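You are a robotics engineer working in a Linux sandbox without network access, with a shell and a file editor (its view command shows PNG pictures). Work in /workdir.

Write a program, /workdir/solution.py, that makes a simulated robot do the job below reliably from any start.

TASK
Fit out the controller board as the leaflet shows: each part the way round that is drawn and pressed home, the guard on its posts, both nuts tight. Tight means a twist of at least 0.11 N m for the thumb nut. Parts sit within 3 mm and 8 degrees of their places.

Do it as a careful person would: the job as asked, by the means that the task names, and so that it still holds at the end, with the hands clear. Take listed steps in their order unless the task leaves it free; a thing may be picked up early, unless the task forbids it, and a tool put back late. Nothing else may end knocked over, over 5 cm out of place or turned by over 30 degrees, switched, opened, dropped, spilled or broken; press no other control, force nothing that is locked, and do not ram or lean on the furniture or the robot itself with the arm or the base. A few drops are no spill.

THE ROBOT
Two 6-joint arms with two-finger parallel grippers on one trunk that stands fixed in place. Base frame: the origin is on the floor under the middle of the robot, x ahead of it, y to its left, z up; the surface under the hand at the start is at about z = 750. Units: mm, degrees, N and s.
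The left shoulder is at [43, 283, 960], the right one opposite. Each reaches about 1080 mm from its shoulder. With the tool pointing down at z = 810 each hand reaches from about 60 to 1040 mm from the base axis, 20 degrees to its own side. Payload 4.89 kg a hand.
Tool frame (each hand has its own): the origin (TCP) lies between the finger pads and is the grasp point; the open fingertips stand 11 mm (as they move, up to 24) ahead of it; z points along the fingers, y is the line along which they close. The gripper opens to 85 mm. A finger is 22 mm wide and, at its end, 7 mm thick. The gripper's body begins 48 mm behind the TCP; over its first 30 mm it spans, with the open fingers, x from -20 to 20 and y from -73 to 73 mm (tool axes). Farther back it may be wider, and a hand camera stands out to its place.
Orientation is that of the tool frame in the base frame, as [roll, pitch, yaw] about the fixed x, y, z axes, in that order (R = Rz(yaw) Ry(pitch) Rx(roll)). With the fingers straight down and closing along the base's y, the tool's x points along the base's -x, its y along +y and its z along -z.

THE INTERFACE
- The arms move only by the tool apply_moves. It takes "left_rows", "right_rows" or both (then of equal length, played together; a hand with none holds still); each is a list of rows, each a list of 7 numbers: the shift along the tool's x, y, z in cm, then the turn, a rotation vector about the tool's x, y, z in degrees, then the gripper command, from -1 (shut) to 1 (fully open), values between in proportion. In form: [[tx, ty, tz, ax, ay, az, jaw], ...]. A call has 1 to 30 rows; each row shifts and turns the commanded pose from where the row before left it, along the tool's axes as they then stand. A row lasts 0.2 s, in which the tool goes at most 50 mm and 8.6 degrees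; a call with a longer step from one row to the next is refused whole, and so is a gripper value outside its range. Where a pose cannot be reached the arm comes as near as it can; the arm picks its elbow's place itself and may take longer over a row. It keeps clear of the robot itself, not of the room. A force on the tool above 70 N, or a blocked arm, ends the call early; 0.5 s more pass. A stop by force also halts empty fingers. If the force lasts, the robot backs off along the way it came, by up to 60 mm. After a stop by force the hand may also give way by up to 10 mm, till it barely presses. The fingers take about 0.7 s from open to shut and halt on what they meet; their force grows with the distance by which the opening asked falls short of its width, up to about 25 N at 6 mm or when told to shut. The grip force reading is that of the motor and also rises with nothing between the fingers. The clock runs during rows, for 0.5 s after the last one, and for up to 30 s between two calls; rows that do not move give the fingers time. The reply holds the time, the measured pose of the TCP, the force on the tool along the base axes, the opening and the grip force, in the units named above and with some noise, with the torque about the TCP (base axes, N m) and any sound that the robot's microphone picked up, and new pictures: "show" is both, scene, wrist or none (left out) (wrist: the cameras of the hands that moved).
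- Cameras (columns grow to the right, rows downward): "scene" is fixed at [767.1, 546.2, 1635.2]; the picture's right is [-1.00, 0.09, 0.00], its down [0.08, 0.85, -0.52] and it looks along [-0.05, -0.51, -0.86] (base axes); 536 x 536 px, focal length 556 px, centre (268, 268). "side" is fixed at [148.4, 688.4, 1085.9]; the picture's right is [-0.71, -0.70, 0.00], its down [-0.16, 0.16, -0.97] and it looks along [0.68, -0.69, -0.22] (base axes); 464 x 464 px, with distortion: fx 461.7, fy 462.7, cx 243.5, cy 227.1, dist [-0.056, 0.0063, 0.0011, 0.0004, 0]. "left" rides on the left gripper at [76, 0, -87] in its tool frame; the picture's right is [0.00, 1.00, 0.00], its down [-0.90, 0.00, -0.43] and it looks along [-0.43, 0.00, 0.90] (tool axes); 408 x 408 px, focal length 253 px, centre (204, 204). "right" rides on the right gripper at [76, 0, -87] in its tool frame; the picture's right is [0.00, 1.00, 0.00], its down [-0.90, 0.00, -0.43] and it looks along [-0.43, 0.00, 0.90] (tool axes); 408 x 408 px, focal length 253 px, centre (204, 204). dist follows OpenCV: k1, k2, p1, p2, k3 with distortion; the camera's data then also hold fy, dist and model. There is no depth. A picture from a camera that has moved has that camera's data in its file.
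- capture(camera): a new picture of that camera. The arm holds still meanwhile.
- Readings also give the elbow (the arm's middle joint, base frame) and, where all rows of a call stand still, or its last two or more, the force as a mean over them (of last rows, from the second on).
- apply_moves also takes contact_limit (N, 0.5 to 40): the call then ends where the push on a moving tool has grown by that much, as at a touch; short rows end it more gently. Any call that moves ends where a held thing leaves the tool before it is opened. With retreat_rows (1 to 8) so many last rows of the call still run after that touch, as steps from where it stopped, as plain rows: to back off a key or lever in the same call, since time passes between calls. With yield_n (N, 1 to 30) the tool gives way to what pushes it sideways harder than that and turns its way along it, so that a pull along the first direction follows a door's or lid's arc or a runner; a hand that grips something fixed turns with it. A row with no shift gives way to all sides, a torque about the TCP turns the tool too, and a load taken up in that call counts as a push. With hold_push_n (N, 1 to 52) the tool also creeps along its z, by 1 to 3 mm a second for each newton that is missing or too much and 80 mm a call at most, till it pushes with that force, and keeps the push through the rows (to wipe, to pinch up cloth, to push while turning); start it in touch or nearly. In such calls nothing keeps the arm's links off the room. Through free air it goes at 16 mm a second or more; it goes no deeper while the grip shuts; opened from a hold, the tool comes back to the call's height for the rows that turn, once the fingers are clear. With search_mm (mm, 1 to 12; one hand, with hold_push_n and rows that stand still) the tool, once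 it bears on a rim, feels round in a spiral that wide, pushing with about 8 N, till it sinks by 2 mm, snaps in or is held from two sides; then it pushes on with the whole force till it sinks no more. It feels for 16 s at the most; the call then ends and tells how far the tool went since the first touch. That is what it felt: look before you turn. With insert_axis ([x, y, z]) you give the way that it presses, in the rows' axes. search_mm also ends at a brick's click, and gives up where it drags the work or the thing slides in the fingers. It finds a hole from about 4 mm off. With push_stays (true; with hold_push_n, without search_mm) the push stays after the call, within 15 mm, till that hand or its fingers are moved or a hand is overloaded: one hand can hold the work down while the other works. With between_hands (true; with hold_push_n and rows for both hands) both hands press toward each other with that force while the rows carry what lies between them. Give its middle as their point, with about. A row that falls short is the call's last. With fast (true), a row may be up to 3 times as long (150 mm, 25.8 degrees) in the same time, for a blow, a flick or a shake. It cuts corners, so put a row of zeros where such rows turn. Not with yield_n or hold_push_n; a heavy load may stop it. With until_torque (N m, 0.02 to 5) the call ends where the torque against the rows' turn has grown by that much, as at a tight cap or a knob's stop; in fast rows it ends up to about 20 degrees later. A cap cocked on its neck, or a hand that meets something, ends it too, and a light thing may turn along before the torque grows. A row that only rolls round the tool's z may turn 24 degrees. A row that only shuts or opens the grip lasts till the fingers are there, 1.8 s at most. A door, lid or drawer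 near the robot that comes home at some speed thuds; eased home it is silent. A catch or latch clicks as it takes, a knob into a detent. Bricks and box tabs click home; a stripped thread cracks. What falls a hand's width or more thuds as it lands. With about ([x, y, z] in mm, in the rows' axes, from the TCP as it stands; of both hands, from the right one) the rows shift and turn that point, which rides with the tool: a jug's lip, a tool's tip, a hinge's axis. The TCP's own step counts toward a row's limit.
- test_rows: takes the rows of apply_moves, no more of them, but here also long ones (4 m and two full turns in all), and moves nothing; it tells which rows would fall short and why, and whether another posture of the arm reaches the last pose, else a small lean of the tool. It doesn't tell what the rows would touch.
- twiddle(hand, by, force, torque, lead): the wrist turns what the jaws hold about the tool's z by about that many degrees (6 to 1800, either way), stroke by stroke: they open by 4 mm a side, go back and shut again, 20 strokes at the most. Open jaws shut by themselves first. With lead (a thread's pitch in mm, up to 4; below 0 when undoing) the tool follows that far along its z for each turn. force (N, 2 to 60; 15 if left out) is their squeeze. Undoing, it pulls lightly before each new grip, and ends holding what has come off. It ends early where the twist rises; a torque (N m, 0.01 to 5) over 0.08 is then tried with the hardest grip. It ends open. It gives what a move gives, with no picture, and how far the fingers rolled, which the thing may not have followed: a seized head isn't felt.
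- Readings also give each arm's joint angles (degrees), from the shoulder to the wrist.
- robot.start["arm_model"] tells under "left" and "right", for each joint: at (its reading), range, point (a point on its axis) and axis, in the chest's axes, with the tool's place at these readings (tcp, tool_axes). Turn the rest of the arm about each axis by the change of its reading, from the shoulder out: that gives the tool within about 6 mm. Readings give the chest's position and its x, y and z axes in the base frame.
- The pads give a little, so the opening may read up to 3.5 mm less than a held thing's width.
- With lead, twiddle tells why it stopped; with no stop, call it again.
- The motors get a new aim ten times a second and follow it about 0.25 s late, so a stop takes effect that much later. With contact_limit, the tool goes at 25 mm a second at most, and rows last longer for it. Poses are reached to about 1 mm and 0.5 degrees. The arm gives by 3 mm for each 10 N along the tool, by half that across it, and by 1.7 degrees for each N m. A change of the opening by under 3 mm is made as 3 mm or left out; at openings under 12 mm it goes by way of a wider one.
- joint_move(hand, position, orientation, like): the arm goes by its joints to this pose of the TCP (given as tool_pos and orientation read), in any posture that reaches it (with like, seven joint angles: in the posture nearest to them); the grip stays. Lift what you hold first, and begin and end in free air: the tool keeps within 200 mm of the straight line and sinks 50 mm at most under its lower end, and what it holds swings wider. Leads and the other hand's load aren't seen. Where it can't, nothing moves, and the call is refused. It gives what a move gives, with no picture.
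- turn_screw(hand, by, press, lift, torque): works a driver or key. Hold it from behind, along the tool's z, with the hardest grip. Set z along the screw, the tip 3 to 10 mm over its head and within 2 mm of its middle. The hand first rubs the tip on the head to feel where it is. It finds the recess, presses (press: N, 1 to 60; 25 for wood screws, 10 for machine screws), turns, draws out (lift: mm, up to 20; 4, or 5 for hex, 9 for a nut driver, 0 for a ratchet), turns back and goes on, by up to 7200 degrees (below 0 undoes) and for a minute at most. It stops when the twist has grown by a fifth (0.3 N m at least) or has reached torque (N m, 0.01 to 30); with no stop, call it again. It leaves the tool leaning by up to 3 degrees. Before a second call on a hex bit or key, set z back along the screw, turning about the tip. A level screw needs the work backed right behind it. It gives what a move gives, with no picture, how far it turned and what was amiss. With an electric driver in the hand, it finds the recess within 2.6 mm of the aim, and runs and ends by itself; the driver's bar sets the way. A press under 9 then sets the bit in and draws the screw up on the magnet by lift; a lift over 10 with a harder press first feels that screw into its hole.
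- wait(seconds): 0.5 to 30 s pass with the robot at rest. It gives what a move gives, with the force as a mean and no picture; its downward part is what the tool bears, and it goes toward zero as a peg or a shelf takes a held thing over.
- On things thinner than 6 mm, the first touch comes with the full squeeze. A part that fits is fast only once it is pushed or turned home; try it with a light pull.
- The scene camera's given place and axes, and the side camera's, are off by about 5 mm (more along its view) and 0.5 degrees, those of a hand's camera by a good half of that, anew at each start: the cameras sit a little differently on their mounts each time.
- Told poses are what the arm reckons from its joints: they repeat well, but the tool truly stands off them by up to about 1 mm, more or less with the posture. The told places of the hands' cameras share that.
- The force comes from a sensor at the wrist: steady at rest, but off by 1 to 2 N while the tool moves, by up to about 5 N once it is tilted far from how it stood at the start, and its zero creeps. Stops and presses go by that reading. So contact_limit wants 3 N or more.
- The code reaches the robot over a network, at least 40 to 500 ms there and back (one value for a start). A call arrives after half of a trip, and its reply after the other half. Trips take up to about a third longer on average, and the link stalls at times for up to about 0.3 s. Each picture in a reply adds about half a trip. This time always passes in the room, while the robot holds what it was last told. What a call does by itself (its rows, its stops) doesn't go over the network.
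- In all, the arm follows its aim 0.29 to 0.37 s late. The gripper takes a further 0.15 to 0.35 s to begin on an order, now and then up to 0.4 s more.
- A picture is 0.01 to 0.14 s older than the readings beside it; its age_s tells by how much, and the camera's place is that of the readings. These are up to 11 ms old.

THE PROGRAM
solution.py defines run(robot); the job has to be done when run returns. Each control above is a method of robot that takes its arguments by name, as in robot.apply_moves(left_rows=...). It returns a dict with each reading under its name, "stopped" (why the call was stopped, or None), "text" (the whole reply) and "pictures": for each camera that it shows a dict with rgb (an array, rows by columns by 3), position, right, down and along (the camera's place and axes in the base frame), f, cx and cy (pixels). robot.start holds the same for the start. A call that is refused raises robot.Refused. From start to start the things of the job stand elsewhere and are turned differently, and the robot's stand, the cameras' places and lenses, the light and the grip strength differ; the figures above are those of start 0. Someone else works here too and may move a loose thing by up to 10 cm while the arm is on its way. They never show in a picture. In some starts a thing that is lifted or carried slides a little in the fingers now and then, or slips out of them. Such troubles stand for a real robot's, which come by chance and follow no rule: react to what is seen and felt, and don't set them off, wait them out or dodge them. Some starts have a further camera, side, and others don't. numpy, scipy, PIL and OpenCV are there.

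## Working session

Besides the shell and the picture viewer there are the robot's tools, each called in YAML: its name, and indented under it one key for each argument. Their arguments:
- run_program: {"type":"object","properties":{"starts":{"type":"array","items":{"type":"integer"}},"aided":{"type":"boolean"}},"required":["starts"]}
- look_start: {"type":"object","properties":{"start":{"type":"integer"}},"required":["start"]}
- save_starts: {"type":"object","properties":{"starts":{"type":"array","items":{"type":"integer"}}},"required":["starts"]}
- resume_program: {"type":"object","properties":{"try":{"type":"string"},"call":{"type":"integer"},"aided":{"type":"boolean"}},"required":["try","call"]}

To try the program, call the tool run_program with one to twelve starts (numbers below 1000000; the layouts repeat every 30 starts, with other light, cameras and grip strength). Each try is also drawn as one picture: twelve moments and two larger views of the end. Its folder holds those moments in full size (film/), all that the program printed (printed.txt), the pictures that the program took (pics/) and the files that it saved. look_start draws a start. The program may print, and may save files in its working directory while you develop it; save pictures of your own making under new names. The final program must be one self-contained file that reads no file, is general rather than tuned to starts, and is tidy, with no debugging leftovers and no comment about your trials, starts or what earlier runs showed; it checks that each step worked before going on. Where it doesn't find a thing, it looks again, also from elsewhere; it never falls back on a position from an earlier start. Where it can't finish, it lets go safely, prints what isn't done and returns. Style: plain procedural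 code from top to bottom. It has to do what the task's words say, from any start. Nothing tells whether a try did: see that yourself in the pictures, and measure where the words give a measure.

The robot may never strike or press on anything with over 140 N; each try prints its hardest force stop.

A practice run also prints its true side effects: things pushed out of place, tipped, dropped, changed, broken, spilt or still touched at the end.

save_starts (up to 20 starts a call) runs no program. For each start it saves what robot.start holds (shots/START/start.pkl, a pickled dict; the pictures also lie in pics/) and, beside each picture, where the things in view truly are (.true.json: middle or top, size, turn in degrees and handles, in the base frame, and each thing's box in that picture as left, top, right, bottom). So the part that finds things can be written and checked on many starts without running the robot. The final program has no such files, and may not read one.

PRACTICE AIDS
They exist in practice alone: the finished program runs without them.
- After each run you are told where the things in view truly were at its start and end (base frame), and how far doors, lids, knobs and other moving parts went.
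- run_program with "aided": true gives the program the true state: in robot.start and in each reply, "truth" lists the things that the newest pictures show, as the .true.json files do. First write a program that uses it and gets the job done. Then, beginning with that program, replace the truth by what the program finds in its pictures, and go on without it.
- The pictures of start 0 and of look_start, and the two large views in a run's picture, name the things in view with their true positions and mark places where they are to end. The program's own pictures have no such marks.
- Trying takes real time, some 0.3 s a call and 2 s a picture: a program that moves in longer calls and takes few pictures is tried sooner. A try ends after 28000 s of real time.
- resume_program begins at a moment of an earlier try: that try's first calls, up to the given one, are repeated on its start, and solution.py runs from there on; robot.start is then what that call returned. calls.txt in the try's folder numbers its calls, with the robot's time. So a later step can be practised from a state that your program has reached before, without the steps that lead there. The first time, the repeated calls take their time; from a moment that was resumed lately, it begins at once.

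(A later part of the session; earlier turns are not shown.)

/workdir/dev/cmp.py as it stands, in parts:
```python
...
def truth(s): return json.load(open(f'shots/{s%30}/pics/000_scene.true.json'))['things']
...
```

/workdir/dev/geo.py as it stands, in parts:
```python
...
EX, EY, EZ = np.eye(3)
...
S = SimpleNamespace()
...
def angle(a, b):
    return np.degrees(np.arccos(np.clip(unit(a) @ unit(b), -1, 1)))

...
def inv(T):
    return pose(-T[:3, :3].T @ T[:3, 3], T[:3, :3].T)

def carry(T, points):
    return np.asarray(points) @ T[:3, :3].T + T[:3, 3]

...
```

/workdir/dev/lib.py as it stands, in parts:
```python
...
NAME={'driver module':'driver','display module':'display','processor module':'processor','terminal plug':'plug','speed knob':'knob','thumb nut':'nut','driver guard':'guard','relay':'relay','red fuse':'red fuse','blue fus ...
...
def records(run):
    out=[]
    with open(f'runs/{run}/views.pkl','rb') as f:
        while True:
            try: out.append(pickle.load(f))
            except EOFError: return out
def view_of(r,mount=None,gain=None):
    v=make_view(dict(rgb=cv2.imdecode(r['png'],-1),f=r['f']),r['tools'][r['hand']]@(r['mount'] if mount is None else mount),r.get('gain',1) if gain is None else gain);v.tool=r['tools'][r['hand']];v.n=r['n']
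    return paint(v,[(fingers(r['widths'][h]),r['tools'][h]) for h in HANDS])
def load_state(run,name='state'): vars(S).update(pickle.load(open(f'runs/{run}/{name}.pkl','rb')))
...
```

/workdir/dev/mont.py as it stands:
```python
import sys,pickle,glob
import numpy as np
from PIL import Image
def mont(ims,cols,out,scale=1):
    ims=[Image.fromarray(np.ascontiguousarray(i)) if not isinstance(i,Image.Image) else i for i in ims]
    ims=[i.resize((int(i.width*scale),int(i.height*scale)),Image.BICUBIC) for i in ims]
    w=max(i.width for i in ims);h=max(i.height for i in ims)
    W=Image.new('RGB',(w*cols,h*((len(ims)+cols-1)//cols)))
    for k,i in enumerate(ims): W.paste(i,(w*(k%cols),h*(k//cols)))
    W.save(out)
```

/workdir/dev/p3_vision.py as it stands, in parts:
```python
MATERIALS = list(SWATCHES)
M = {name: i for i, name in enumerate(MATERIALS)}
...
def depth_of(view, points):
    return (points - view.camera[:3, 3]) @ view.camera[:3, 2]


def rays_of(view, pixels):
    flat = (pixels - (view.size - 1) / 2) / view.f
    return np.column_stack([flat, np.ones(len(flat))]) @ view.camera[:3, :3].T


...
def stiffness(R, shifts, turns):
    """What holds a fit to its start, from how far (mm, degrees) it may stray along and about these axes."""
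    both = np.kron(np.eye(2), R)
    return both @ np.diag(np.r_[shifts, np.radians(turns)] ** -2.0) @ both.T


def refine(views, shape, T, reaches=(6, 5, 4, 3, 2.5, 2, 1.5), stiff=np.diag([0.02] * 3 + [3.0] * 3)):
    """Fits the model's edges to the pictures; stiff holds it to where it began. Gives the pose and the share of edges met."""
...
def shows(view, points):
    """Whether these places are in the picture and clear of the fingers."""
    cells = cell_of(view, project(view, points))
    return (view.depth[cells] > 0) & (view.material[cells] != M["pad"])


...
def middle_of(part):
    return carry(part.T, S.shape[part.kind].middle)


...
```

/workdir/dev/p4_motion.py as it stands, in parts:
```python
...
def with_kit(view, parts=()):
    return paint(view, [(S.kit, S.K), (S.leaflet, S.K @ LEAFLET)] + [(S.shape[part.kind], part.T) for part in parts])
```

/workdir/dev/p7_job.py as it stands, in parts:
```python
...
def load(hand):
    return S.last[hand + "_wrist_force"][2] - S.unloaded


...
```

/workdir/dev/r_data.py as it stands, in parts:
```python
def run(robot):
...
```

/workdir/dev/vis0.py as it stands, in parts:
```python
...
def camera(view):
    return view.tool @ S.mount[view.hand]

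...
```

run_program:
  starts: [30,31,32,33,34,35,36,37,38,42,44,59]
  aided: true

```text
start 30: the program ran to its end; ended at 271 s after 80 calls; force stops 0; side effects: none; picture: runs/015_start30/film.png
truly, at the start (base frame, mm): driver guard middle [815.0, -175.0, 768.0], turned 0.0 degrees; processor module middle [714.0, 240.0, 761.0], turned -64.0 degrees; display module middle [700.0, 300.0, 760.0], turned 61.0 degrees; driver module middle [717.0, -29.0, 761.0], turned 35.0 degrees; driver module middle [751.0, 324.0, 761.0], turned 137.0 degrees; driver module middle [829.0, 372.0, 764.0], turned 24.0 degrees; terminal plug middle [885.0, 370.0, 760.0], turned -6.0 degrees; terminal plug middle [711.0, 345.0, 760.0], turned -155.0 degrees; terminal plug middle [767.0, 371.0, 760.0], turned -121.0 degrees; red fuse middle [886.0, -125.0, 757.0], turned 28.0 degrees; blue fuse middle [794.0, -126.0, 757.0], turned 20.0 degrees; relay middle [864.0, -45.0, 762.0], turned -127.0 degrees; relay middle [888.0, -229.0, 760.0], turned 86.0 degrees; speed knob middle [835.0, -130.0, 762.0], turned 116.0 degrees; thumb nut middle [809.0, 244.0, 760.0], turned -47.0 degrees; thumb nut middle [723.0, 156.0, 760.0], turned -15.0 degrees
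truly, at the end (base frame, mm): driver guard middle [815.0, -175.0, 768.0], turned 0.0 degrees; processor module middle [714.0, 240.0, 761.0], turned -64.0 degrees; display module middle [700.0, 300.0, 760.0], turned 61.0 degrees; driver module middle [717.0, -29.0, 761.0], turned 35.0 degrees; driver module middle [751.0, 324.0, 761.0], turned 137.0 degrees; driver module middle [829.0, 372.0, 764.0], turned 24.0 degrees; terminal plug middle [885.0, 370.0, 760.0], turned -6.0 degrees; terminal plug middle [711.0, 345.0, 760.0], turned -155.0 degrees; terminal plug middle [767.0, 371.0, 760.0], turned -121.0 degrees; red fuse middle [886.0, -125.0, 757.0], turned 28.0 degrees; blue fuse middle [794.0, -126.0, 757.0], turned 20.0 degrees; relay middle [864.0, -45.0, 762.0], turned -127.0 degrees; relay middle [888.0, -229.0, 760.0], turned 86.0 degrees; speed knob middle [835.0, -130.0, 762.0], turned 116.0 degrees; thumb nut middle [809.0, 244.0, 760.0], turned -47.0 degrees; thumb nut middle [723.0, 156.0, 760.0], turned -15.0 degrees
16

start 31: the program ran to its end; ended at 274 s after 80 calls; force stops 0; side effects: none; picture: runs/015_start31/film.png
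truly, at the start (base frame, mm): driver guard middle [815.0, -225.0, 768.0], turned 0.0 degrees; processor module middle [697.0, 214.0, 761.0], turned 27.0 degrees; display module middle [712.0, 290.0, 761.0], turned 77.0 degrees; driver module middle [702.0, 359.0, 761.0], turned 55.0 degrees; driver module middle [824.0, 382.0, 757.0], turned -174.0 degrees; driver module middle [869.0, 383.0, 757.0], turned 170.0 degrees; terminal plug middle [894.0, 300.0, 760.0], turned 32.0 degrees; terminal plug middle [765.0, 312.0, 760.0], turned 87.0 degrees; terminal plug middle [881.0, 243.0, 760.0], turned -179.0 degrees; red fuse middle [723.0, -44.0, 757.0], turned 13.0 degrees; blue fuse middle [760.0, -266.0, 757.0], turned -96.0 degrees; relay middle [816.0, -270.0, 762.0], turned -46.0 degrees; relay middle [788.0, -157.0, 762.0], turned 159.0 degrees; speed knob middle [697.0, -197.0, 761.0], turned -42.0 degrees; thumb nut middle [701.0, 69.0, 760.0], turned -175.0 degrees; thumb nut middle [708.0, 10.0, 760.0], turned 39.0 degrees
truly, at the end (base frame, mm): driver guard middle [815.0, -225.0, 768.0], turned 0.0 degrees; processor module middle [697.0, 214.0, 761.0], turned 27.0 degrees; display module middle [712.0, 290.0, 761.0], turned 77.0 degrees; driver module middle [702.0, 359.0, 761.0], turned 55.0 degrees; driver module middle [824.0, 382.0, 757.0], turned -174.0 degrees; driver module middle [869.0, 383.0, 757.0], turned 170.0 degrees; terminal plug middle [894.0, 300.0, 760.0], turned 32.0 degrees; terminal plug middle [765.0, 312.0, 760.0], turned 87.0 degrees; terminal plug middle [881.0, 243.0, 760.0], turned -179.0 degrees; red fuse middle [723.0, -44.0, 757.0], turned 13.0 degrees; blue fuse middle [760.0, -266.0, 757.0], turned -96.0 degrees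; relay middle [816.0, -270.0, 762.0], turned -46.0 degrees; relay middle [788.0, -157.0, 762.0], turned 159.0 degrees; speed knob middle [697.0, -197.0, 761.0], turned -42.0 degrees; thumb nut middle [701.0, 69.0, 760.0], turned -175.0 degrees; thumb nut middle [708.0, 10.0, 760.0], turned 39.0 degrees
15

start 32: the program ran to its end; ended at 305 s after 84 calls; force stops 0; side effects: none; picture: runs/015_start32/film.png
truly, at the start (base frame, mm): driver guard middle [765.0, -225.0, 768.0], turned 0.0 degrees; processor module middle [778.0, 381.0, 760.0], turned 115.0 degrees; display module middle [647.0, 291.0, 759.0], turned -142.0 degrees; driver module middle [850.0, 283.0, 760.0], turned 3.0 degrees; driver module middle [666.0, 194.0, 761.0], turned -170.0 degrees; driver module middle [646.0, 375.0, 759.0], turned 156.0 degrees; terminal plug middle [648.0, 246.0, 760.0], turned -67.0 degrees; terminal plug middle [862.0, 369.0, 758.0], turned -113.0 degrees; terminal plug middle [699.0, 357.0, 760.0], turned 80.0 degrees; red fuse middle [834.0, -191.0, 757.0], turned 21.0 degrees; blue fuse middle [770.0, -184.0, 757.0], turned -8.0 degrees; relay middle [836.0, -266.0, 762.0], turned -47.0 degrees; relay middle [653.0, -257.0, 762.0], turned -152.0 degrees; speed knob middle [672.0, -35.0, 762.0], turned -90.0 degrees; thumb nut middle [705.0, 203.0, 760.0], turned 115.0 degrees; thumb nut middle [642.0, 118.0, 756.0], turned 154.0 degrees
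truly, at the end (base frame, mm): driver guard middle [765.0, -225.0, 768.0], turned 0.0 degrees; processor module middle [778.0, 381.0, 760.0], turned 115.0 degrees; display module middle [647.0, 291.0, 759.0], turned -142.0 degrees; driver module middle [850.0, 283.0, 760.0], turned 3.0 degrees; driver module middle [666.0, 194.0, 761.0], turned -170.0 degrees; driver module middle [646.0, 375.0, 759.0], turned 156.0 degrees; terminal plug middle [648.0, 246.0, 760.0], turned -67.0 degrees; terminal plug middle [862.0, 369.0, 758.0], turned -113.0 degrees; terminal plug middle [699.0, 357.0, 760.0], turned 80.0 degrees; red fuse middle [834.0, -191.0, 757.0], turned 21.0 degrees; blue fuse middle [770.0, -184.0, 757.0], turned -8.0 degrees; relay middle [836.0, -266.0, 762.0], turned -47.0 degrees; relay middle [653.0, -257.0, 762.0], turned -152.0 degrees; speed knob middle [672.0, -35.0, 762.0], turned -90.0 degrees; thumb nut middle [705.0, 203.0, 760.0], turned 115.0 degrees; thumb nut middle [642.0, 118.0, 756.0], turned 154.0 degrees
16

start 33: the program ran to its end; ended at 256 s after 78 calls; force stops 0; side effects: none; picture: runs/015_start33/film.png
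truly, at the start (base frame, mm): driver guard middle [665.0, -325.0, 768.0], turned 0.0 degrees; processor module middle [682.0, 307.0, 757.0], turned 5.0 degrees; display module middle [542.0, 125.0, 758.0], turned 93.0 degrees; driver module middle [588.0, 99.0, 761.0], turned 122.0 degrees; driver module middle [605.0, 177.0, 761.0], turned 157.0 degrees; driver module middle [580.0, 261.0, 761.0], turned -44.0 degrees; terminal plug middle [672.0, 214.0, 760.0], turned 37.0 degrees; terminal plug middle [630.0, 211.0, 760.0], turned 27.0 degrees; terminal plug middle [533.0, 208.0, 756.0], turned 65.0 degrees; red fuse middle [560.0, -357.0, 757.0], turned 85.0 degrees; blue fuse middle [671.0, -283.0, 757.0], turned -2.0 degrees; relay middle [563.0, -125.0, 762.0], turned 111.0 degrees; relay middle [548.0, -38.0, 762.0], turned 116.0 degrees; speed knob middle [679.0, 119.0, 762.0], turned 90.0 degrees; thumb nut middle [745.0, 185.0, 760.0], turned 69.0 degrees; thumb nut middle [544.0, 23.0, 758.0], turned 104.0 degrees
truly, at the end (base frame, mm): driver guard middle [665.0, -325.0, 768.0], turned 0.0 degrees; processor module middle [682.0, 307.0, 757.0], turned 5.0 degrees; display module middle [542.0, 125.0, 758.0], turned 93.0 degrees; driver module middle [588.0, 99.0, 761.0], turned 122.0 degrees; driver module middle [605.0, 177.0, 761.0], turned 157.0 degrees; driver module middle [580.0, 261.0, 761.0], turned -44.0 degrees; terminal plug middle [672.0, 214.0, 760.0], turned 37.0 degrees; terminal plug middle [630.0, 211.0, 760.0], turned 27.0 degrees; terminal plug middle [533.0, 208.0, 756.0], turned 65.0 degrees; red fuse middle [560.0, -357.0, 757.0], turned 85.0 degrees; blue fuse middle [671.0, -283.0, 757.0], turned -2.0 degrees; relay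 middle [563.0, -125.0, 762.0], turned 111.0 degrees; relay middle [548.0, -38.0, 762.0], turned 116.0 degrees; speed knob middle [679.0, 119.0, 762.0], turned 90.0 degrees; thumb nut middle [745.0, 185.0, 760.0], turned 69.0 degrees; thumb nut middle [544.0, 23.0, 758.0], turned 104.0 degrees
16

start 34: the program ran to its end; ended at 272 s after 78 calls; force stops 0; side effects: none; picture: runs/015_start34/film.png
truly, at the start (base frame, mm): driver guard middle [815.0, -275.0, 768.0], turned 0.0 degrees; processor module middle [703.0, 165.0, 761.0], turned 161.0 degrees; display module middle [860.0, 262.0, 762.0], turned 162.0 degrees; driver module middle [686.0, 68.0, 757.0], turned -65.0 degrees; driver module middle [708.0, 331.0, 758.0], turned 148.0 degrees; driver module middle [696.0, 108.0, 761.0], turned -171.0 degrees; terminal plug middle [794.0, 311.0, 760.0], turned -4.0 degrees; terminal plug middle [883.0, 211.0, 760.0], turned -119.0 degrees; terminal plug middle [838.0, 176.0, 760.0], turned -93.0 degrees; red fuse middle [780.0, -319.0, 757.0], turned -89.0 degrees; blue fuse middle [705.0, -113.0, 757.0], turned 155.0 degrees; relay middle [738.0, -328.0, 761.0], turned 53.0 degrees; relay middle [828.0, -316.0, 762.0], turned -58.0 degrees; speed knob middle [896.0, -328.0, 760.0], turned 127.0 degrees; thumb nut middle [753.0, 310.0, 760.0], turned -75.0 degrees; thumb nut middle [788.0, -216.0, 760.0], turned -173.0 degrees
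truly, at the end (base frame, mm): driver guard middle [815.0, -275.0, 768.0], turned 0.0 degrees; processor module middle [703.0, 165.0, 761.0], turned 161.0 degrees; display module middle [860.0, 262.0, 762.0], turned 162.0 degrees; driver module middle [686.0, 68.0, 757.0], turned -65.0 degrees; driver module middle [708.0, 331.0, 758.0], turned 148.0 degrees; driver module middle [696.0, 108.0, 761.0], turned -171.0 degrees; terminal plug middle [794.0, 311.0, 760.0], turned -4.0 degrees; terminal plug middle [883.0, 211.0, 760.0], turned -119.0 degrees; terminal plug middle [838.0, 176.0, 760.0], turned -93.0 degrees; red fuse middle [780.0, -319.0, 757.0], turned -89.0 degrees; blue fuse middle [705.0, -113.0, 757.0], turned 155.0 degrees; relay middle [738.0, -328.0, 761.0], turned 53.0 degrees; relay middle [828.0, -316.0, 762.0], turned -58.0 degrees; speed knob middle [896.0, -328.0, 760.0], turned 127.0 degrees; thumb nut middle [753.0, 310.0, 760.0], turned -75.0 degrees; thumb nut middle [788.0, -216.0, 760.0], turned -173.0 degrees
16

start 35: the program ran to its end; ended at 319 s after 92 calls; force stops 0; side effects: none; picture: runs/015_start35/film.png
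truly, at the start (base frame, mm): driver guard middle [665.0, -225.0, 768.0], turned 0.0 degrees; processor module middle [592.0, 240.0, 766.0], turned 0.0 degrees; display module middle [754.0, 318.0, 759.0], turned 152.0 degrees; driver module middle [680.0, 307.0, 761.0], turned -179.0 degrees; driver module middle [650.0, 371.0, 761.0], turned 135.0 degrees; driver module middle [697.0, 378.0, 760.0], turned 148.0 degrees; terminal plug middle [684.0, 259.0, 760.0], turned 96.0 degrees; terminal plug middle [709.0, 194.0, 760.0], turned -124.0 degrees; terminal plug middle [642.0, 306.0, 760.0], turned -68.0 degrees; red fuse middle [575.0, 114.0, 757.0], turned -11.0 degrees; blue fuse middle [666.0, -184.0, 757.0], turned -5.0 degrees; relay middle [547.0, -159.0, 761.0], turned -60.0 degrees; relay middle [602.0, -270.0, 762.0], turned 127.0 degrees; speed knob middle [552.0, 165.0, 762.0], turned -176.0 degrees; thumb nut middle [546.0, 329.0, 759.0], turned 23.0 degrees; thumb nut middle [555.0, -21.0, 760.0], turned -56.0 degrees
truly, at the end (base frame, mm): driver guard middle [665.0, -225.0, 768.0], turned 0.0 degrees; processor module middle [592.0, 240.0, 766.0], turned 0.0 degrees; display module middle [754.0, 318.0, 759.0], turned 152.0 degrees; driver module middle [680.0, 307.0, 761.0], turned -179.0 degrees; driver module middle [650.0, 371.0, 761.0], turned 135.0 degrees; driver module middle [697.0, 378.0, 760.0], turned 148.0 degrees; terminal plug middle [684.0, 259.0, 760.0], turned 96.0 degrees; terminal plug middle [709.0, 194.0, 760.0], turned -124.0 degrees; terminal plug middle [642.0, 306.0, 760.0], turned -68.0 degrees; red fuse middle [575.0, 114.0, 757.0], turned -11.0 degrees; blue fuse middle [666.0, -184.0, 757.0], turned -5.0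 degrees; relay middle [547.0, -159.0, 761.0], turned -60.0 degrees; relay middle [602.0, -270.0, 762.0], turned 127.0 degrees; speed knob middle [552.0, 165.0, 762.0], turned -176.0 degrees; thumb nut middle [546.0, 329.0, 759.0], turned 23.0 degrees; thumb nut middle [555.0, -21.0, 760.0], turned -56.0 degrees
14

start 36: the program ran to its end; ended at 295 s after 80 calls; force stops 0; side effects: none; picture: runs/015_start36/film.png
truly, at the start (base frame, mm): driver guard middle [715.0, -125.0, 768.0], turned 0.0 degrees; processor module middle [654.0, 308.0, 761.0], turned 173.0 degrees; display module middle [642.0, 479.0, 759.0], turned -73.0 degrees; driver module middle [614.0, 416.0, 761.0], turned 87.0 degrees; driver module middle [790.0, 401.0, 761.0], turned -166.0 degrees; driver module middle [807.0, 347.0, 760.0], turned -44.0 degrees; terminal plug middle [738.0, 381.0, 760.0], turned -88.0 degrees; terminal plug middle [809.0, 437.0, 759.0], turned 137.0 degrees; terminal plug middle [614.0, 248.0, 760.0], turned -112.0 degrees; red fuse middle [742.0, -3.0, 757.0], turned 28.0 degrees; blue fuse middle [581.0, 203.0, 753.0], turned -94.0 degrees; relay middle [619.0, 105.0, 762.0], turned -10.0 degrees; relay middle [732.0, -45.0, 762.0], turned 20.0 degrees; speed knob middle [622.0, 65.0, 762.0], turned -90.0 degrees; thumb nut middle [593.0, 478.0, 756.0], turned 35.0 degrees; thumb nut middle [616.0, 8.0, 760.0], turned -94.0 degrees
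truly, at the end (base frame, mm): driver guard middle [715.0, -125.0, 768.0], turned 0.0 degrees; processor module middle [654.0, 308.0, 761.0], turned 173.0 degrees; display module middle [642.0, 479.0, 759.0], turned -73.0 degrees; driver module middle [614.0, 416.0, 761.0], turned 87.0 degrees; driver module middle [790.0, 401.0, 761.0], turned -166.0 degrees; driver module middle [807.0, 347.0, 760.0], turned -44.0 degrees; terminal plug middle [738.0, 381.0, 760.0], turned -88.0 degrees; terminal plug middle [809.0, 437.0, 759.0], turned 137.0 degrees; terminal plug middle [614.0, 248.0, 760.0], turned -112.0 degrees; red fuse middle [742.0, -3.0, 757.0], turned 28.0 degrees; blue fuse middle [581.0, 203.0, 753.0], turned -94.0 degrees; relay middle [619.0, 105.0, 762.0], turned -10.0 degrees; relay middle [732.0, -45.0, 762.0], turned 20.0 degrees; speed knob middle [622.0, 65.0, 762.0], turned -90.0 degrees; thumb nut middle [593.0, 478.0, 756.0], turned 35.0 degrees; thumb nut middle [616.0, 8.0, 760.0], turned -94.0 degrees
16

start 37: the program ran to its end; ended at 295 s after 81 calls; force stops 0; side effects: none; picture: runs/015_start37/film.png
truly, at the start (base frame, mm): driver guard middle [865.0, -325.0, 768.0], turned 0.0 degrees; processor module middle [792.0, 140.0, 766.0], turned 0.0 degrees; display module middle [819.0, 230.0, 762.0], turned 119.0 degrees; driver module middle [854.0, 125.0, 771.0], turned -90.0 degrees; driver module middle [961.0, 270.0, 757.0], turned -43.0 degrees; driver module middle [778.0, 258.0, 761.0], turned 85.0 degrees; terminal plug middle [948.0, 162.0, 760.0], turned -4.0 degrees; terminal plug middle [757.0, 184.0, 760.0], turned -92.0 degrees; terminal plug middle [936.0, 92.0, 760.0],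 turned -163.0 degrees; red fuse middle [879.0, -231.0, 757.0], turned -20.0 degrees; blue fuse middle [828.0, -212.0, 757.0], turned -20.0 degrees; relay middle [898.0, -279.0, 762.0], turned -112.0 degrees; relay middle [769.0, 97.0, 762.0], turned 8.0 degrees; speed knob middle [781.0, -201.0, 762.0], turned -25.0 degrees; thumb nut middle [937.0, 256.0, 760.0], turned -158.0 degrees; thumb nut middle [741.0, -158.0, 756.0], turned -91.0 degrees
truly, at the end (base frame, mm): driver guard middle [865.0, -325.0, 768.0], turned 0.0 degrees; processor module middle [792.0, 140.0, 766.0], turned 0.0 degrees; display module middle [819.0, 230.0, 762.0], turned 119.0 degrees; driver module middle [854.0, 125.0, 771.0], turned -90.0 degrees; driver module middle [961.0, 270.0, 757.0], turned -43.0 degrees; driver module middle [778.0, 258.0, 761.0], turned 85.0 degrees; terminal plug middle [948.0, 162.0, 760.0], turned -4.0 degrees; terminal plug middle [757.0, 184.0, 760.0], turned -92.0 degrees; terminal plug middle [936.0, 92.0, 760.0], turned -163.0 degrees; red fuse middle [879.0, -231.0, 757.0], turned -20.0 degrees; blue fuse middle [828.0, -212.0, 757.0], turned -20.0 degrees; relay middle [898.0, -279.0, 762.0], turned -112.0 degrees; relay middle [769.0, 97.0, 762.0], turned 8.0 degrees; speed knob middle [781.0, -201.0, 762.0], turned -25.0 degrees; thumb nut middle [937.0, 256.0, 760.0], turned -158.0 degrees; thumb nut middle [741.0, -158.0, 756.0], turned -91.0 degrees
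16

start 38: the program ran to its end; ended at 267 s after 80 calls; force stops 0; side effects: none; picture: runs/015_start38/film.png
truly, at the start (base frame, mm): driver guard middle [865.0, -275.0, 768.0], turned 0.0 degrees; processor module middle [808.0, 226.0, 763.0], turned 65.0 degrees; display module middle [959.0, 308.0, 759.0], turned -17.0 degrees; driver module middle [814.0, 285.0, 761.0], turned -95.0 degrees; driver module middle [893.0, 299.0, 761.0], turned -113.0 degrees; driver module middle [854.0, 285.0, 771.0], turned -90.0 degrees; terminal plug middle [768.0, -32.0, 760.0], turned 75.0 degrees; terminal plug middle [974.0, 201.0, 756.0], turned -91.0 degrees; terminal plug middle [902.0, 255.0, 760.0], turned -77.0 degrees; red fuse middle [858.0, -198.0, 757.0], turned 30.0 degrees; blue fuse middle [767.0, -318.0, 757.0], turned -80.0 degrees; relay middle [815.0, -213.0, 762.0], turned -178.0 degrees; relay middle [926.0, -227.0, 762.0], turned -48.0 degrees; speed knob middle [745.0, -88.0, 761.0], turned 132.0 degrees; thumb nut middle [740.0, 8.0, 756.0], turned -167.0 degrees; thumb nut middle [760.0, -168.0, 760.0], turned 72.0 degrees
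truly, at the end (base frame, mm): driver guard middle [865.0, -275.0, 768.0], turned 0.0 degrees; processor module middle [808.0, 226.0, 763.0], turned 65.0 degrees; display module middle [959.0, 308.0, 759.0], turned -17.0 degrees; driver module middle [814.0, 285.0, 761.0], turned -95.0 degrees; driver module middle [893.0, 299.0, 761.0], turned -113.0 degrees; driver module middle [854.0, 285.0, 771.0], turned -90.0 degrees; terminal plug middle [768.0, -32.0, 760.0], turned 75.0 degrees; terminal plug middle [974.0, 201.0, 756.0], turned -91.0 degrees; terminal plug middle [902.0, 255.0, 760.0], turned -77.0 degrees; blue fuse middle [767.0, -318.0, 757.0], turned -80.0 degrees; relay middle [815.0, -213.0, 762.0], turned -178.0 degrees; relay middle [926.0, -227.0, 762.0], turned -48.0 degrees; speed knob middle [745.0, -88.0, 761.0], turned 132.0 degrees; thumb nut middle [740.0, 8.0, 756.0], turned -167.0 degrees; thumb nut middle [760.0, -168.0, 760.0], turned 72.0 degrees; carrying handle middle [1127.0, 392.0, 793.0], turned to 0.0 degrees (shut 0.0, open 90.0)
truly, parts that move: carrying handle turns from 0 (shut) to 90 (open) degrees: 0 at the start, 0 to 0 on the way, 0 at the end
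16

start 42: the program ran to its end; ended at 306 s after 82 calls; force stops 0; side effects: none; picture: runs/015_start42/film.png
truly, at the start (base frame, mm): driver guard middle [715.0, -125.0, 768.0], turned 0.0 degrees; processor module middle [587.0, 270.0, 759.0], turned 158.0 degrees; display module middle [646.0, 378.0, 761.0], turned 170.0 degrees; driver module middle [680.0, 300.0, 761.0], turned 144.0 degrees; driver module middle [787.0, 398.0, 761.0], turned -77.0 degrees; driver module middle [782.0, 305.0, 761.0], turned -126.0 degrees; terminal plug middle [617.0, 477.0, 758.0], turned -64.0 degrees; terminal plug middle [751.0, 455.0, 760.0], turned -140.0 degrees; terminal plug middle [804.0, 474.0, 758.0], turned -125.0 degrees; red fuse middle [603.0, -15.0, 757.0], turned -180.0 degrees; blue fuse middle [777.0, -165.0, 757.0], turned -106.0 degrees; relay middle [606.0, -91.0, 762.0], turned -78.0 degrees; relay middle [687.0, -82.0, 762.0], turned 101.0 degrees; speed knob middle [619.0, 158.0, 762.0], turned 73.0 degrees; thumb nut middle [595.0, 337.0, 758.0], turned -95.0 degrees; thumb nut middle [641.0, 308.0, 760.0], turned 156.0 degrees
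truly, at the end (base frame, mm): driver guard middle [715.0, -125.0, 768.0], turned 0.0 degrees; processor module middle [587.0, 270.0, 759.0], turned 158.0 degrees; display module middle [646.0, 378.0, 761.0], turned 170.0 degrees; driver module middle [680.0, 300.0, 761.0], turned 144.0 degrees; driver module middle [787.0, 398.0, 761.0], turned -77.0 degrees; driver module middle [782.0, 305.0, 761.0], turned -126.0 degrees; terminal plug middle [617.0, 477.0, 758.0], turned -64.0 degrees; terminal plug middle [751.0, 455.0, 760.0], turned -140.0 degrees; terminal plug middle [804.0, 474.0, 758.0], turned -125.0 degrees; red fuse middle [603.0, -15.0, 757.0], turned -180.0 degrees; blue fuse middle [777.0, -165.0, 757.0], turned -106.0 degrees; relay middle [606.0, -91.0, 762.0], turned -78.0 degrees; relay middle [687.0, -82.0, 762.0], turned 101.0 degrees; speed knob middle [619.0, 158.0, 762.0], turned 73.0 degrees; thumb nut middle [595.0, 337.0, 758.0], turned -95.0 degrees; thumb nut middle [641.0, 308.0, 760.0], turned 156.0 degrees
16

start 44: the program ran to its end; ended at 299 s after 81 calls; force stops 0; side effects: none; picture: runs/015_start44/film.png
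truly, at the start (base frame, mm): driver guard middle [765.0, -275.0, 768.0], turned 0.0 degrees; processor module middle [788.0, 160.0, 763.0], turned -49.0 degrees; display module middle [639.0, 247.0, 757.0], turned -63.0 degrees; driver module middle [692.0, 223.0, 761.0], turned -54.0 degrees; driver module middle [631.0, 192.0, 757.0], turned -64.0 degrees; driver module middle [840.0, 224.0, 761.0], turned -106.0 degrees; terminal plug middle [776.0, 328.0, 759.0], turned 155.0 degrees; terminal plug middle [836.0, 279.0, 760.0], turned -14.0 degrees; terminal plug middle [658.0, 152.0, 760.0], turned -156.0 degrees; red fuse middle [660.0, -44.0, 757.0], turned 20.0 degrees; blue fuse middle [789.0, -164.0, 757.0], turned 16.0 degrees; relay middle [725.0, -226.0, 762.0], turned 104.0 degrees; relay middle [762.0, -326.0, 761.0], turned 54.0 degrees; speed knob middle [787.0, -220.0, 762.0], turned 127.0 degrees; thumb nut middle [646.0, 80.0, 758.0], turned -171.0 degrees; thumb nut middle [672.0, 0.0, 760.0], turned -90.0 degrees
truly, at the end (base frame, mm): driver guard middle [765.0, -275.0, 768.0], turned 0.0 degrees; processor module middle [788.0, 160.0, 763.0], turned -49.0 degrees; display module middle [639.0, 247.0, 757.0], turned -63.0 degrees; driver module middle [692.0, 223.0, 761.0], turned -54.0 degrees; driver module middle [631.0, 192.0, 757.0], turned -64.0 degrees; driver module middle [840.0, 224.0, 761.0], turned -106.0 degrees; terminal plug middle [776.0, 328.0, 759.0], turned 155.0 degrees; terminal plug middle [836.0, 279.0, 760.0], turned -14.0 degrees; terminal plug middle [658.0, 152.0, 760.0], turned -156.0 degrees; red fuse middle [660.0, -44.0, 757.0], turned 20.0 degrees; blue fuse middle [789.0, -164.0, 757.0], turned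 16.0 degrees; relay middle [725.0, -226.0, 762.0], turned 104.0 degrees; relay middle [762.0, -326.0, 761.0], turned 54.0 degrees; speed knob middle [787.0, -220.0, 762.0], turned 127.0 degrees; thumb nut middle [646.0, 80.0, 758.0], turned -171.0 degrees; thumb nut middle [672.0, 0.0, 760.0], turned -90.0 degrees
15

start 59: the program ran to its end; ended at 264 s after 77 calls; force stops 0; side effects: none; picture: runs/015_start59/film.png
truly, at the start (base frame, mm): driver guard middle [765.0, -275.0, 768.0], turned 0.0 degrees; processor module middle [665.0, 127.0, 761.0], turned -63.0 degrees; display module middle [799.0, 257.0, 762.0], turned -71.0 degrees; driver module middle [721.0, 364.0, 757.0], turned 131.0 degrees; driver module middle [723.0, 231.0, 761.0], turned -90.0 degrees; driver module middle [847.0, 259.0, 761.0], turned -152.0 degrees; terminal plug middle [662.0, -63.0, 760.0], turned 96.0 degrees; terminal plug middle [640.0, 296.0, 758.0], turned -155.0 degrees; terminal plug middle [820.0, 314.0, 760.0], turned 43.0 degrees; red fuse middle [817.0, -231.0, 757.0], turned 13.0 degrees; blue fuse middle [705.0, -158.0, 757.0], turned 4.0 degrees; relay middle [757.0, -231.0, 762.0], turned -53.0 degrees; relay middle [712.0, -321.0, 762.0], turned -139.0 degrees; speed knob middle [742.0, 142.0, 762.0], turned -93.0 degrees; thumb nut middle [658.0, 207.0, 760.0], turned -104.0 degrees; thumb nut middle [670.0, 17.0, 760.0], turned 71.0 degrees
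truly, at the end (base frame, mm): driver guard middle [765.0, -275.0, 768.0], turned 0.0 degrees; processor module middle [665.0, 127.0, 761.0], turned -63.0 degrees; display module middle [799.0, 257.0, 762.0], turned -71.0 degrees; driver module middle [721.0, 364.0, 757.0], turned 131.0 degrees; driver module middle [723.0, 231.0, 761.0], turned -90.0 degrees; driver module middle [847.0, 259.0, 761.0], turned -152.0 degrees; terminal plug middle [662.0, -63.0, 760.0], turned 96.0 degrees; terminal plug middle [640.0, 296.0, 758.0], turned -155.0 degrees; terminal plug middle [820.0, 314.0, 760.0], turned 43.0 degrees; red fuse middle [817.0, -231.0, 757.0], turned 13.0 degrees; blue fuse middle [705.0, -158.0, 757.0], turned 4.0 degrees; relay middle [757.0, -231.0, 762.0], turned -53.0 degrees; relay middle [712.0, -321.0, 762.0], turned -139.0 degrees; speed knob middle [742.0, 142.0, 762.0], turned -93.0 degrees; thumb nut middle [658.0, 207.0, 760.0], turned -104.0 degrees; thumb nut middle [670.0, 17.0, 760.0], turned 71.0 degrees
16
```

```bash
cd /workdir; cat dev/cmp.py; python - <<'E'
import pickle
t=pickle.load(open('runs/014_start47/truth_end.pkl','rb'));print(type(t),str(t)[:600])
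t=pickle.load(open('runs/014_start47/truth.pkl','rb'));print(type(t),len(t))
E
grep -h "SETBACK\|Traceback" runs/014*/log.txt runs/015*/log.txt | cut -c9-80 | sort | uniq -c; ls runs/014_start47
```

```text
exec(open('dev/lib.py').read())
def truth(s): return json.load(open(f'shots/{s%30}/pics/000_scene.true.json'))['things']
def compare(s,parts):
    T=truth(s);bad=[];errs=[]
    for t in T:
        c=[p for p in parts if p.kind==NAME[t['name']]]
        p=min(c,key=lambda p:np.linalg.norm(middle_of(p)-t['centre'])) if c else None
        if p is None: bad.append((t['name'],'missing'));continue
        e=np.linalg.norm(middle_of(p)-t['centre']);dt=angle(p.T[:3,2],EZ)-t['tilt']
        if e>2.2 or abs(dt)>6: bad.append((p.kind,t['centre'],t['tilt'],round(e,1),round(dt),round(p.score,2)))
        else: errs.append((round(p.score,2),p.kind))
    print(s,'lowest',[(float(a),b) for a,b in sorted(errs)[:3]],'BAD',[tuple(float(x) if isinstance(x,np.floating) else x for x in b) for b in bad])
if __name__=='__main__':
  for d in sorted(glob.glob(f'runs/{sys.argv[1]}_*')):
    s=int(d.split('start')[1]);load_state(d[5:]);compare(s,S.parts)
<class 'list'> [{'name': 'driver guard', 'centre': [815.0, -175.0, 768.0], 'size': [166.0, 30.0, 4.0], 'yaw': 0.0, 'tilt': 0, 'foot_top_z': [766.0, 770.0]}, {'name': 'processor module', 'centre': [792.0, 241.0, 761.0], 'size': [45.0, 19.0, 14.0], 'yaw': -176.0, 'tilt': 0, 'foot_top_z': [754.0, 768.0]}, {'name': 'display module', 'centre': [825.0, 427.0, 757.0], 'size': [28.0, 28.0, 15.0], 'yaw': 14.0, 'tilt': 0, 'foot_top_z': [750.0, 765.0]}, {'name': 'driver module', 'centre': [895.0, 327.0, 761.0], 'size': [16.0, 21.0, 23.0], 'yaw': -95.0, 'tilt': 103, 'foot_top_z': [751.0, 772.0]}, {'name': 'driver module
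<class 'list'> 16
      1 SETBACK the blue fuse is not where it was
      3 SETBACK the knob is not where it was
      1 SETBACK the nut is not where it was
      1 SETBACK the relay is not where it was
calls.txt
end.pkl
film
film.png
fits.pkl
log.txt
moves.txt
pics
printed.txt
solution.py
state.pkl
truth.pkl
truth_end.pkl
views.pkl
```

```bash
cd /workdir; export OMP_NUM_THREADS=1; cat > dev/cmp2.py <<'E'
def truth(run,end=False): return [t for t in pickle.load(open(f'runs/{run}/truth%s.pkl'%('_end'*end),'rb')) if t['name'] in NAME]
def compare(run,parts,end=False):
    T=truth(run,end);bad=[];errs=[]
    for t in T:
        c=[p for p in parts if p.kind==NAME[t['name']]]
        p=min(c,key=lambda p:np.linalg.norm(middle_of(p)-t['centre'])) if c else None
        e=999 if p is None else np.linalg.norm(middle_of(p)-t['centre'])
        if e>12: bad.append('MISS %s %s t%d'%(NAME[t['name']],carry(inv(S.K),t['centre']).round(),t['tilt']));continue
        dt=angle(p.T[:3,2],EZ)-t['tilt']
        if e>2.4 or abs(dt)>8: bad.append('%s t%d e%.1f dt%.0f s%.2f'%(p.kind,t['tilt'],e,dt,p.score))
        else: errs.append((round(p.score,2),p.kind))
    for p in parts:
        if min([np.linalg.norm(middle_of(p)-t['centre']) for t in T if p.kind==NAME[t['name']]]+[99])>12: bad.append('FALSE %s %s s%.2f'%(p.kind,carry(inv(S.K),middle_of(p)).round(),p.score))
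    print(run[9:],' '.join('%s %.2f'%(b,a) for a,b in sorted(errs)[:2]),'|','; '.join(bad),flush=True)
E
python - <<'E'
exec(open('dev/lib.py').read());exec(open('dev/cmp2.py').read())
for d in sorted(glob.glob('runs/014*')+glob.glob('runs/015*')):
    load_state(d[5:],'end');compare(d[5:],S.parts,True)
E
```

```text
47 driver 0.44 relay 0.56 | MISS nut [-111.  242.    6.] t0
48 driver 0.53 nut 0.64 | 
49 processor 0.48 driver 0.62 | MISS blue fuse [ -24. -229.    3.] t90
50 driver 0.71 relay 0.88 | 
51 plug 0.83 nut 0.88 | driver t103 e2.9 dt1 s0.70; MISS relay [ -33. -218.    8.] t90
52 nut 0.61 plug 0.64 | 
53 driver 0.55 driver 0.58 | 
54 driver 0.47 relay 0.66 | MISS nut [ 51. 260.   6.] t0; MISS nut [  33. -148.    6.] t0
55 relay 0.40 nut 0.53 | MISS relay [  42. -175.   20.] t0; MISS knob [ -47. -226.    8.] t0
56 driver 0.56 display 0.69 | relay t90 e4.7 dt-2 s0.66
57 driver 0.49 relay 0.54 | relay t90 e3.9 dt0 s0.89; MISS knob [-126. -274.    7.] t17; MISS nut [-111.   39.    6.] t0; MISS nut [ -87. -142.    6.] t0
58 relay 0.46 driver 0.56 | 
30 driver 0.55 guard 0.82 | relay t91 e4.8 dt-1 s0.91
31 driver 0.53 nut 0.57 | MISS knob [-123. -247.    8.] t24
32 driver 0.57 driver 0.62 | relay t90 e5.5 dt-0 s0.86; relay t90 e4.1 dt-0 s1.00
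33 display 0.71 driver 0.72 | 
34 driver 0.37 knob 0.49 | 
35 relay 0.55 relay 0.56 | MISS nut [-124.  279.    5.] t39; MISS nut [-115.  -71.    6.] t0
36 nut 0.69 guard 0.71 | 
37 relay 0.65 driver 0.81 | 
38 knob 0.57 guard 0.70 | 
42 nut 0.70 driver 0.79 | relay t90 e1.2 dt-9 s0.92
44 driver 0.84 driver 0.84 | relay t96 e3.3 dt1 s1.00; MISS nut [-125.   80.    4.] t37
59 driver 0.72 nut 0.79 | 
```

```bash
cd /workdir; export OMP_NUM_THREADS=1; cat > dev/learn3.py <<'E'
exec(open('dev/lib.py').read());exec(open('dev/cmp2.py').read())
rng=np.random.default_rng(0);X={m:[] for m in MATERIALS}
G=np.mgrid[:408,:408].reshape(2,-1)[::-1].T
for d in sorted(glob.glob('runs/014*')+glob.glob('runs/015*'))[int(sys.argv[1])::2]:
    run=d[5:];load_state(run,'end');TR=truth(run,True);T0=truth(run)
    same=[t for t in TR if any(u['name']==t['name'] and np.linalg.norm(np.subtract(u['centre'],t['centre']))<2 and abs(u['yaw']-t['yaw'])<4 for u in T0)]
    good=[p for p in S.parts if any(NAME[t['name']]==p.kind and np.linalg.norm(middle_of(p)-t['centre'])<2.2 and abs(angle(p.T[:3,2],EZ)-t['tilt'])<7 for t in same)]
    lost=np.array([t['centre'] for t in TR+T0 if min(np.linalg.norm(middle_of(p)-t['centre']) for p in good)>2.5]+[[0,0,0]])
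    K=S.K;Ts=[inv(K)@p.T for p in good]
    for r in records(run):
        if r['tag']=='cal' or r['n']%2 and not r['tag'].startswith(('inspect nut','inspect knob','inspect driver')): continue
        S.K=r['K'];v=view_of(r)
        S.K=refine([with_kit(v)],S.kit,S.K,(3,2),stiffness(np.eye(3),(3,3,.5),(.02,.02,.1)))[0]
        for p,T in zip(good,Ts):
            p.T=S.K@T
            if shows(v,middle_of(p)[None])[0] and depth_of(v,middle_of(p))>20: p.T=refine([with_kit(v)],S.shape[p.kind],p.T,(3,2),stiffness(np.eye(3),(1,1,.3),(.1,.1,.1)))[0]
        v=with_kit(v,good)
        img=((cv2.GaussianBlur(v.rgb.astype('f4'),(0,0),.6)+14)*r['gain']-14).reshape(-1,3);m=v.material.reshape(408,408).astype('u1');k=np.ones((3,3),'u1')
        inner=(cv2.erode(m,k)==cv2.dilate(m,k)).ravel()
        P=v.camera[:3,3]+rays_of(v,G)*v.depth[:,None];W=carry(inv(S.K),P)
        ok=(W[:,0]<80)&(W[:,0]>-165)&(abs(W[:,1])<400)&(v.depth<300)&(v.depth>5)
        for c in lost: ok&=np.linalg.norm(P-c,axis=1)>40
        for n in MATERIALS:
            if n in('pad','other'): continue
            i=np.nonzero((inner if n!='pins' else True)&(v.material==M[n])&ok)[0]
            if len(i)>3: X[n].append(img[rng.choice(i,min(len(i),120))])
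pickle.dump({n:np.vstack(X[n]) for n in X if X[n]},open('dev/pix3_%s.pkl'%sys.argv[1],'wb'));print({n:sum(map(len,X[n])) for n in X})
E
(python dev/learn3.py 0 & python dev/learn3.py 1; wait); cat dev/swatch.py | cut -c1-140
```

```text
{'mat': 57120, 'table': 52058, 'black': 55914, 'plug': 34978, 'pcb': 43421, 'purple': 18276, 'navy': 16903, 'red': 10944, 'blue': 10775, 'orange': 17102, 'yellow': 16211, 'brass': 22917, 'post': 16343, 'metal': 53732, 'white': 22635, 'wood': 42385, 'pins': 30880, 'bore': 7296, 'pad': 0, 'other': 0}
{'mat': 56280, 'table': 52077, 'black': 55488, 'plug': 33392, 'pcb': 43997, 'purple': 19464, 'navy': 15513, 'red': 11760, 'blue': 12522, 'orange': 17751, 'yellow': 17479, 'brass': 23590, 'post': 16520, 'metal': 53297, 'white': 19826, 'wood': 41065, 'pins': 30076, 'bore': 8021, 'pad': 0, 'other': 0}
SWATCHES = {
    "mat": "101e1a 141a1d 212c31 2f3e46 38474e 3e515d 455a67 495f6e 546d7d 5f7c8e 607c8f 688495 678699 6a889b 718ea0 7e949f",
    "table": "492a0b 9b5d1b 9c5d1a a66422 ab671f c67920 c97c24 cb7d22 c67e35 be8048 d7872a dd8e30 e79838 ebae5f e7c395 f5f1e8",
    "black": "0a0a0a 0a0e0a 09110c 0d0f10 161514 2c211a 272927 252c27 2a2a29 292c2d 2e2e2e 32302e 35322e 373532 383839 454342",
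    "plug": "030c04 081f0a 0c2913 293215 22532d 2b542c 296539 316f3d 436538 327240 33733f 367742 3a7c43 3a8148 3f7f45 6fa572",
    "pcb": "102716 0f381e 293c28 1e4b2d 105b32 165e35 1b5a34 1c6037 305538 26603a 2d5d3c 5c5323 535e45 596c54 577a5f a0b4a2",
    "purple": "170d1a 1a0f24 251714 241820 2d2330 3f2a49 3f3252 43285b 443c48 5b4848 553b70 6a4d6f 653c86 6a4286 6f5784 9a89a3",
    "navy": "0e1527 21252f 182a4f 24355e 123673 1b3972 213a6d 313e62 27427a 314575 3b4d79 4e5261 546285 737e9d 979cad d6d4d3",
    "red": "2e1314 480f0e 432a2a 6b2b28 ad2e10 c72f25 dc2d20 dc3125 dd3327 dd352a dc3a30 dd453c e36b61 ec9f97 e9c1ba ebe1dd",
    "blue": "1f1616 112039 102847 262c3f 183d6d 406aa8 2d70c4 2c71c6 3178ce 337dd5 3c7dce 3785de 3a89e1 5290db 6a93d2 acc1e0",
    "orange": "3b1d0c 33221b 442616 5b2b0e 984912 9c552a d8711a d47428 cf732f ed8f39 ee933e ed9441 eb9950 eaa66c e5b58f e8e6dd",
    "yellow": "4a370b 49370e 50401d 503e2a 91741f a08011 a7840b a18116 ac8807 a18119 aa891f b08f1f bc9a28 c3a236 dccb71 ece8dc",
    "brass": "0b2e06 23350b 342d0c 313114 313323 503d11 67400d 5e4715 624b17 644d18 68562a 785b1e 8b6a25 ba963e ded390 f2f1e6",
    "post": "0d2d08 10350f 0e3915 1c360c 223509 1a390f 21370c 2f340a 2e390c 35350b 38340c 393e11 443910 374617 534822 464a3b",
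    "metal": "1a2023 16341f 2a2c25 3f474a 524739 455547 534e45 585953 916030 646560 676d6d 787368 757570 909494 a19d95 d4d4d1",
    "white": "2c2d33 464542 5b5244 5a554d 626667 918e86 dbd3c1 ddd6c6 e6e4dc eae8e0 ebeae3 edede8 eaeeee edefee edefee eeefed",
    "wood": "181b1b 201e16 231e14 312819 352b17 362e1f 3f3421 645337 726448 927b56 7d8380 b69c6e c3a979 c6ac7c d5c090 d8cfaa",
    "pins": "1e160f 2e1d09 2c291d 433210 2f3535 45381f 4c3d2e 5c471d 473649 714615 4f493f 7e5628 766030 77653d 897c5d 7c7a74",
    "bore": "040403 070401 0b0400 130400 0c0a03 0f0b01 120901 0d0d05 150d01 1b1302 261102 2c1d04 3d2704 614815 927b45 b9b096",
    "pad": "0e0c0b 1c1510 121b15 1e150f 25170c 1c1815 1c1c1a 27211c 262420 352e26 393734 585148 54544f 695543 908c81 c2bdb0",
    "other": "131312 1e272b 322b23 145931 363533 372347 285732 6d4116 445b44 475b66 af6a1c 726a5b a37950 c68032 6b8695 c0bdb2",
}
```

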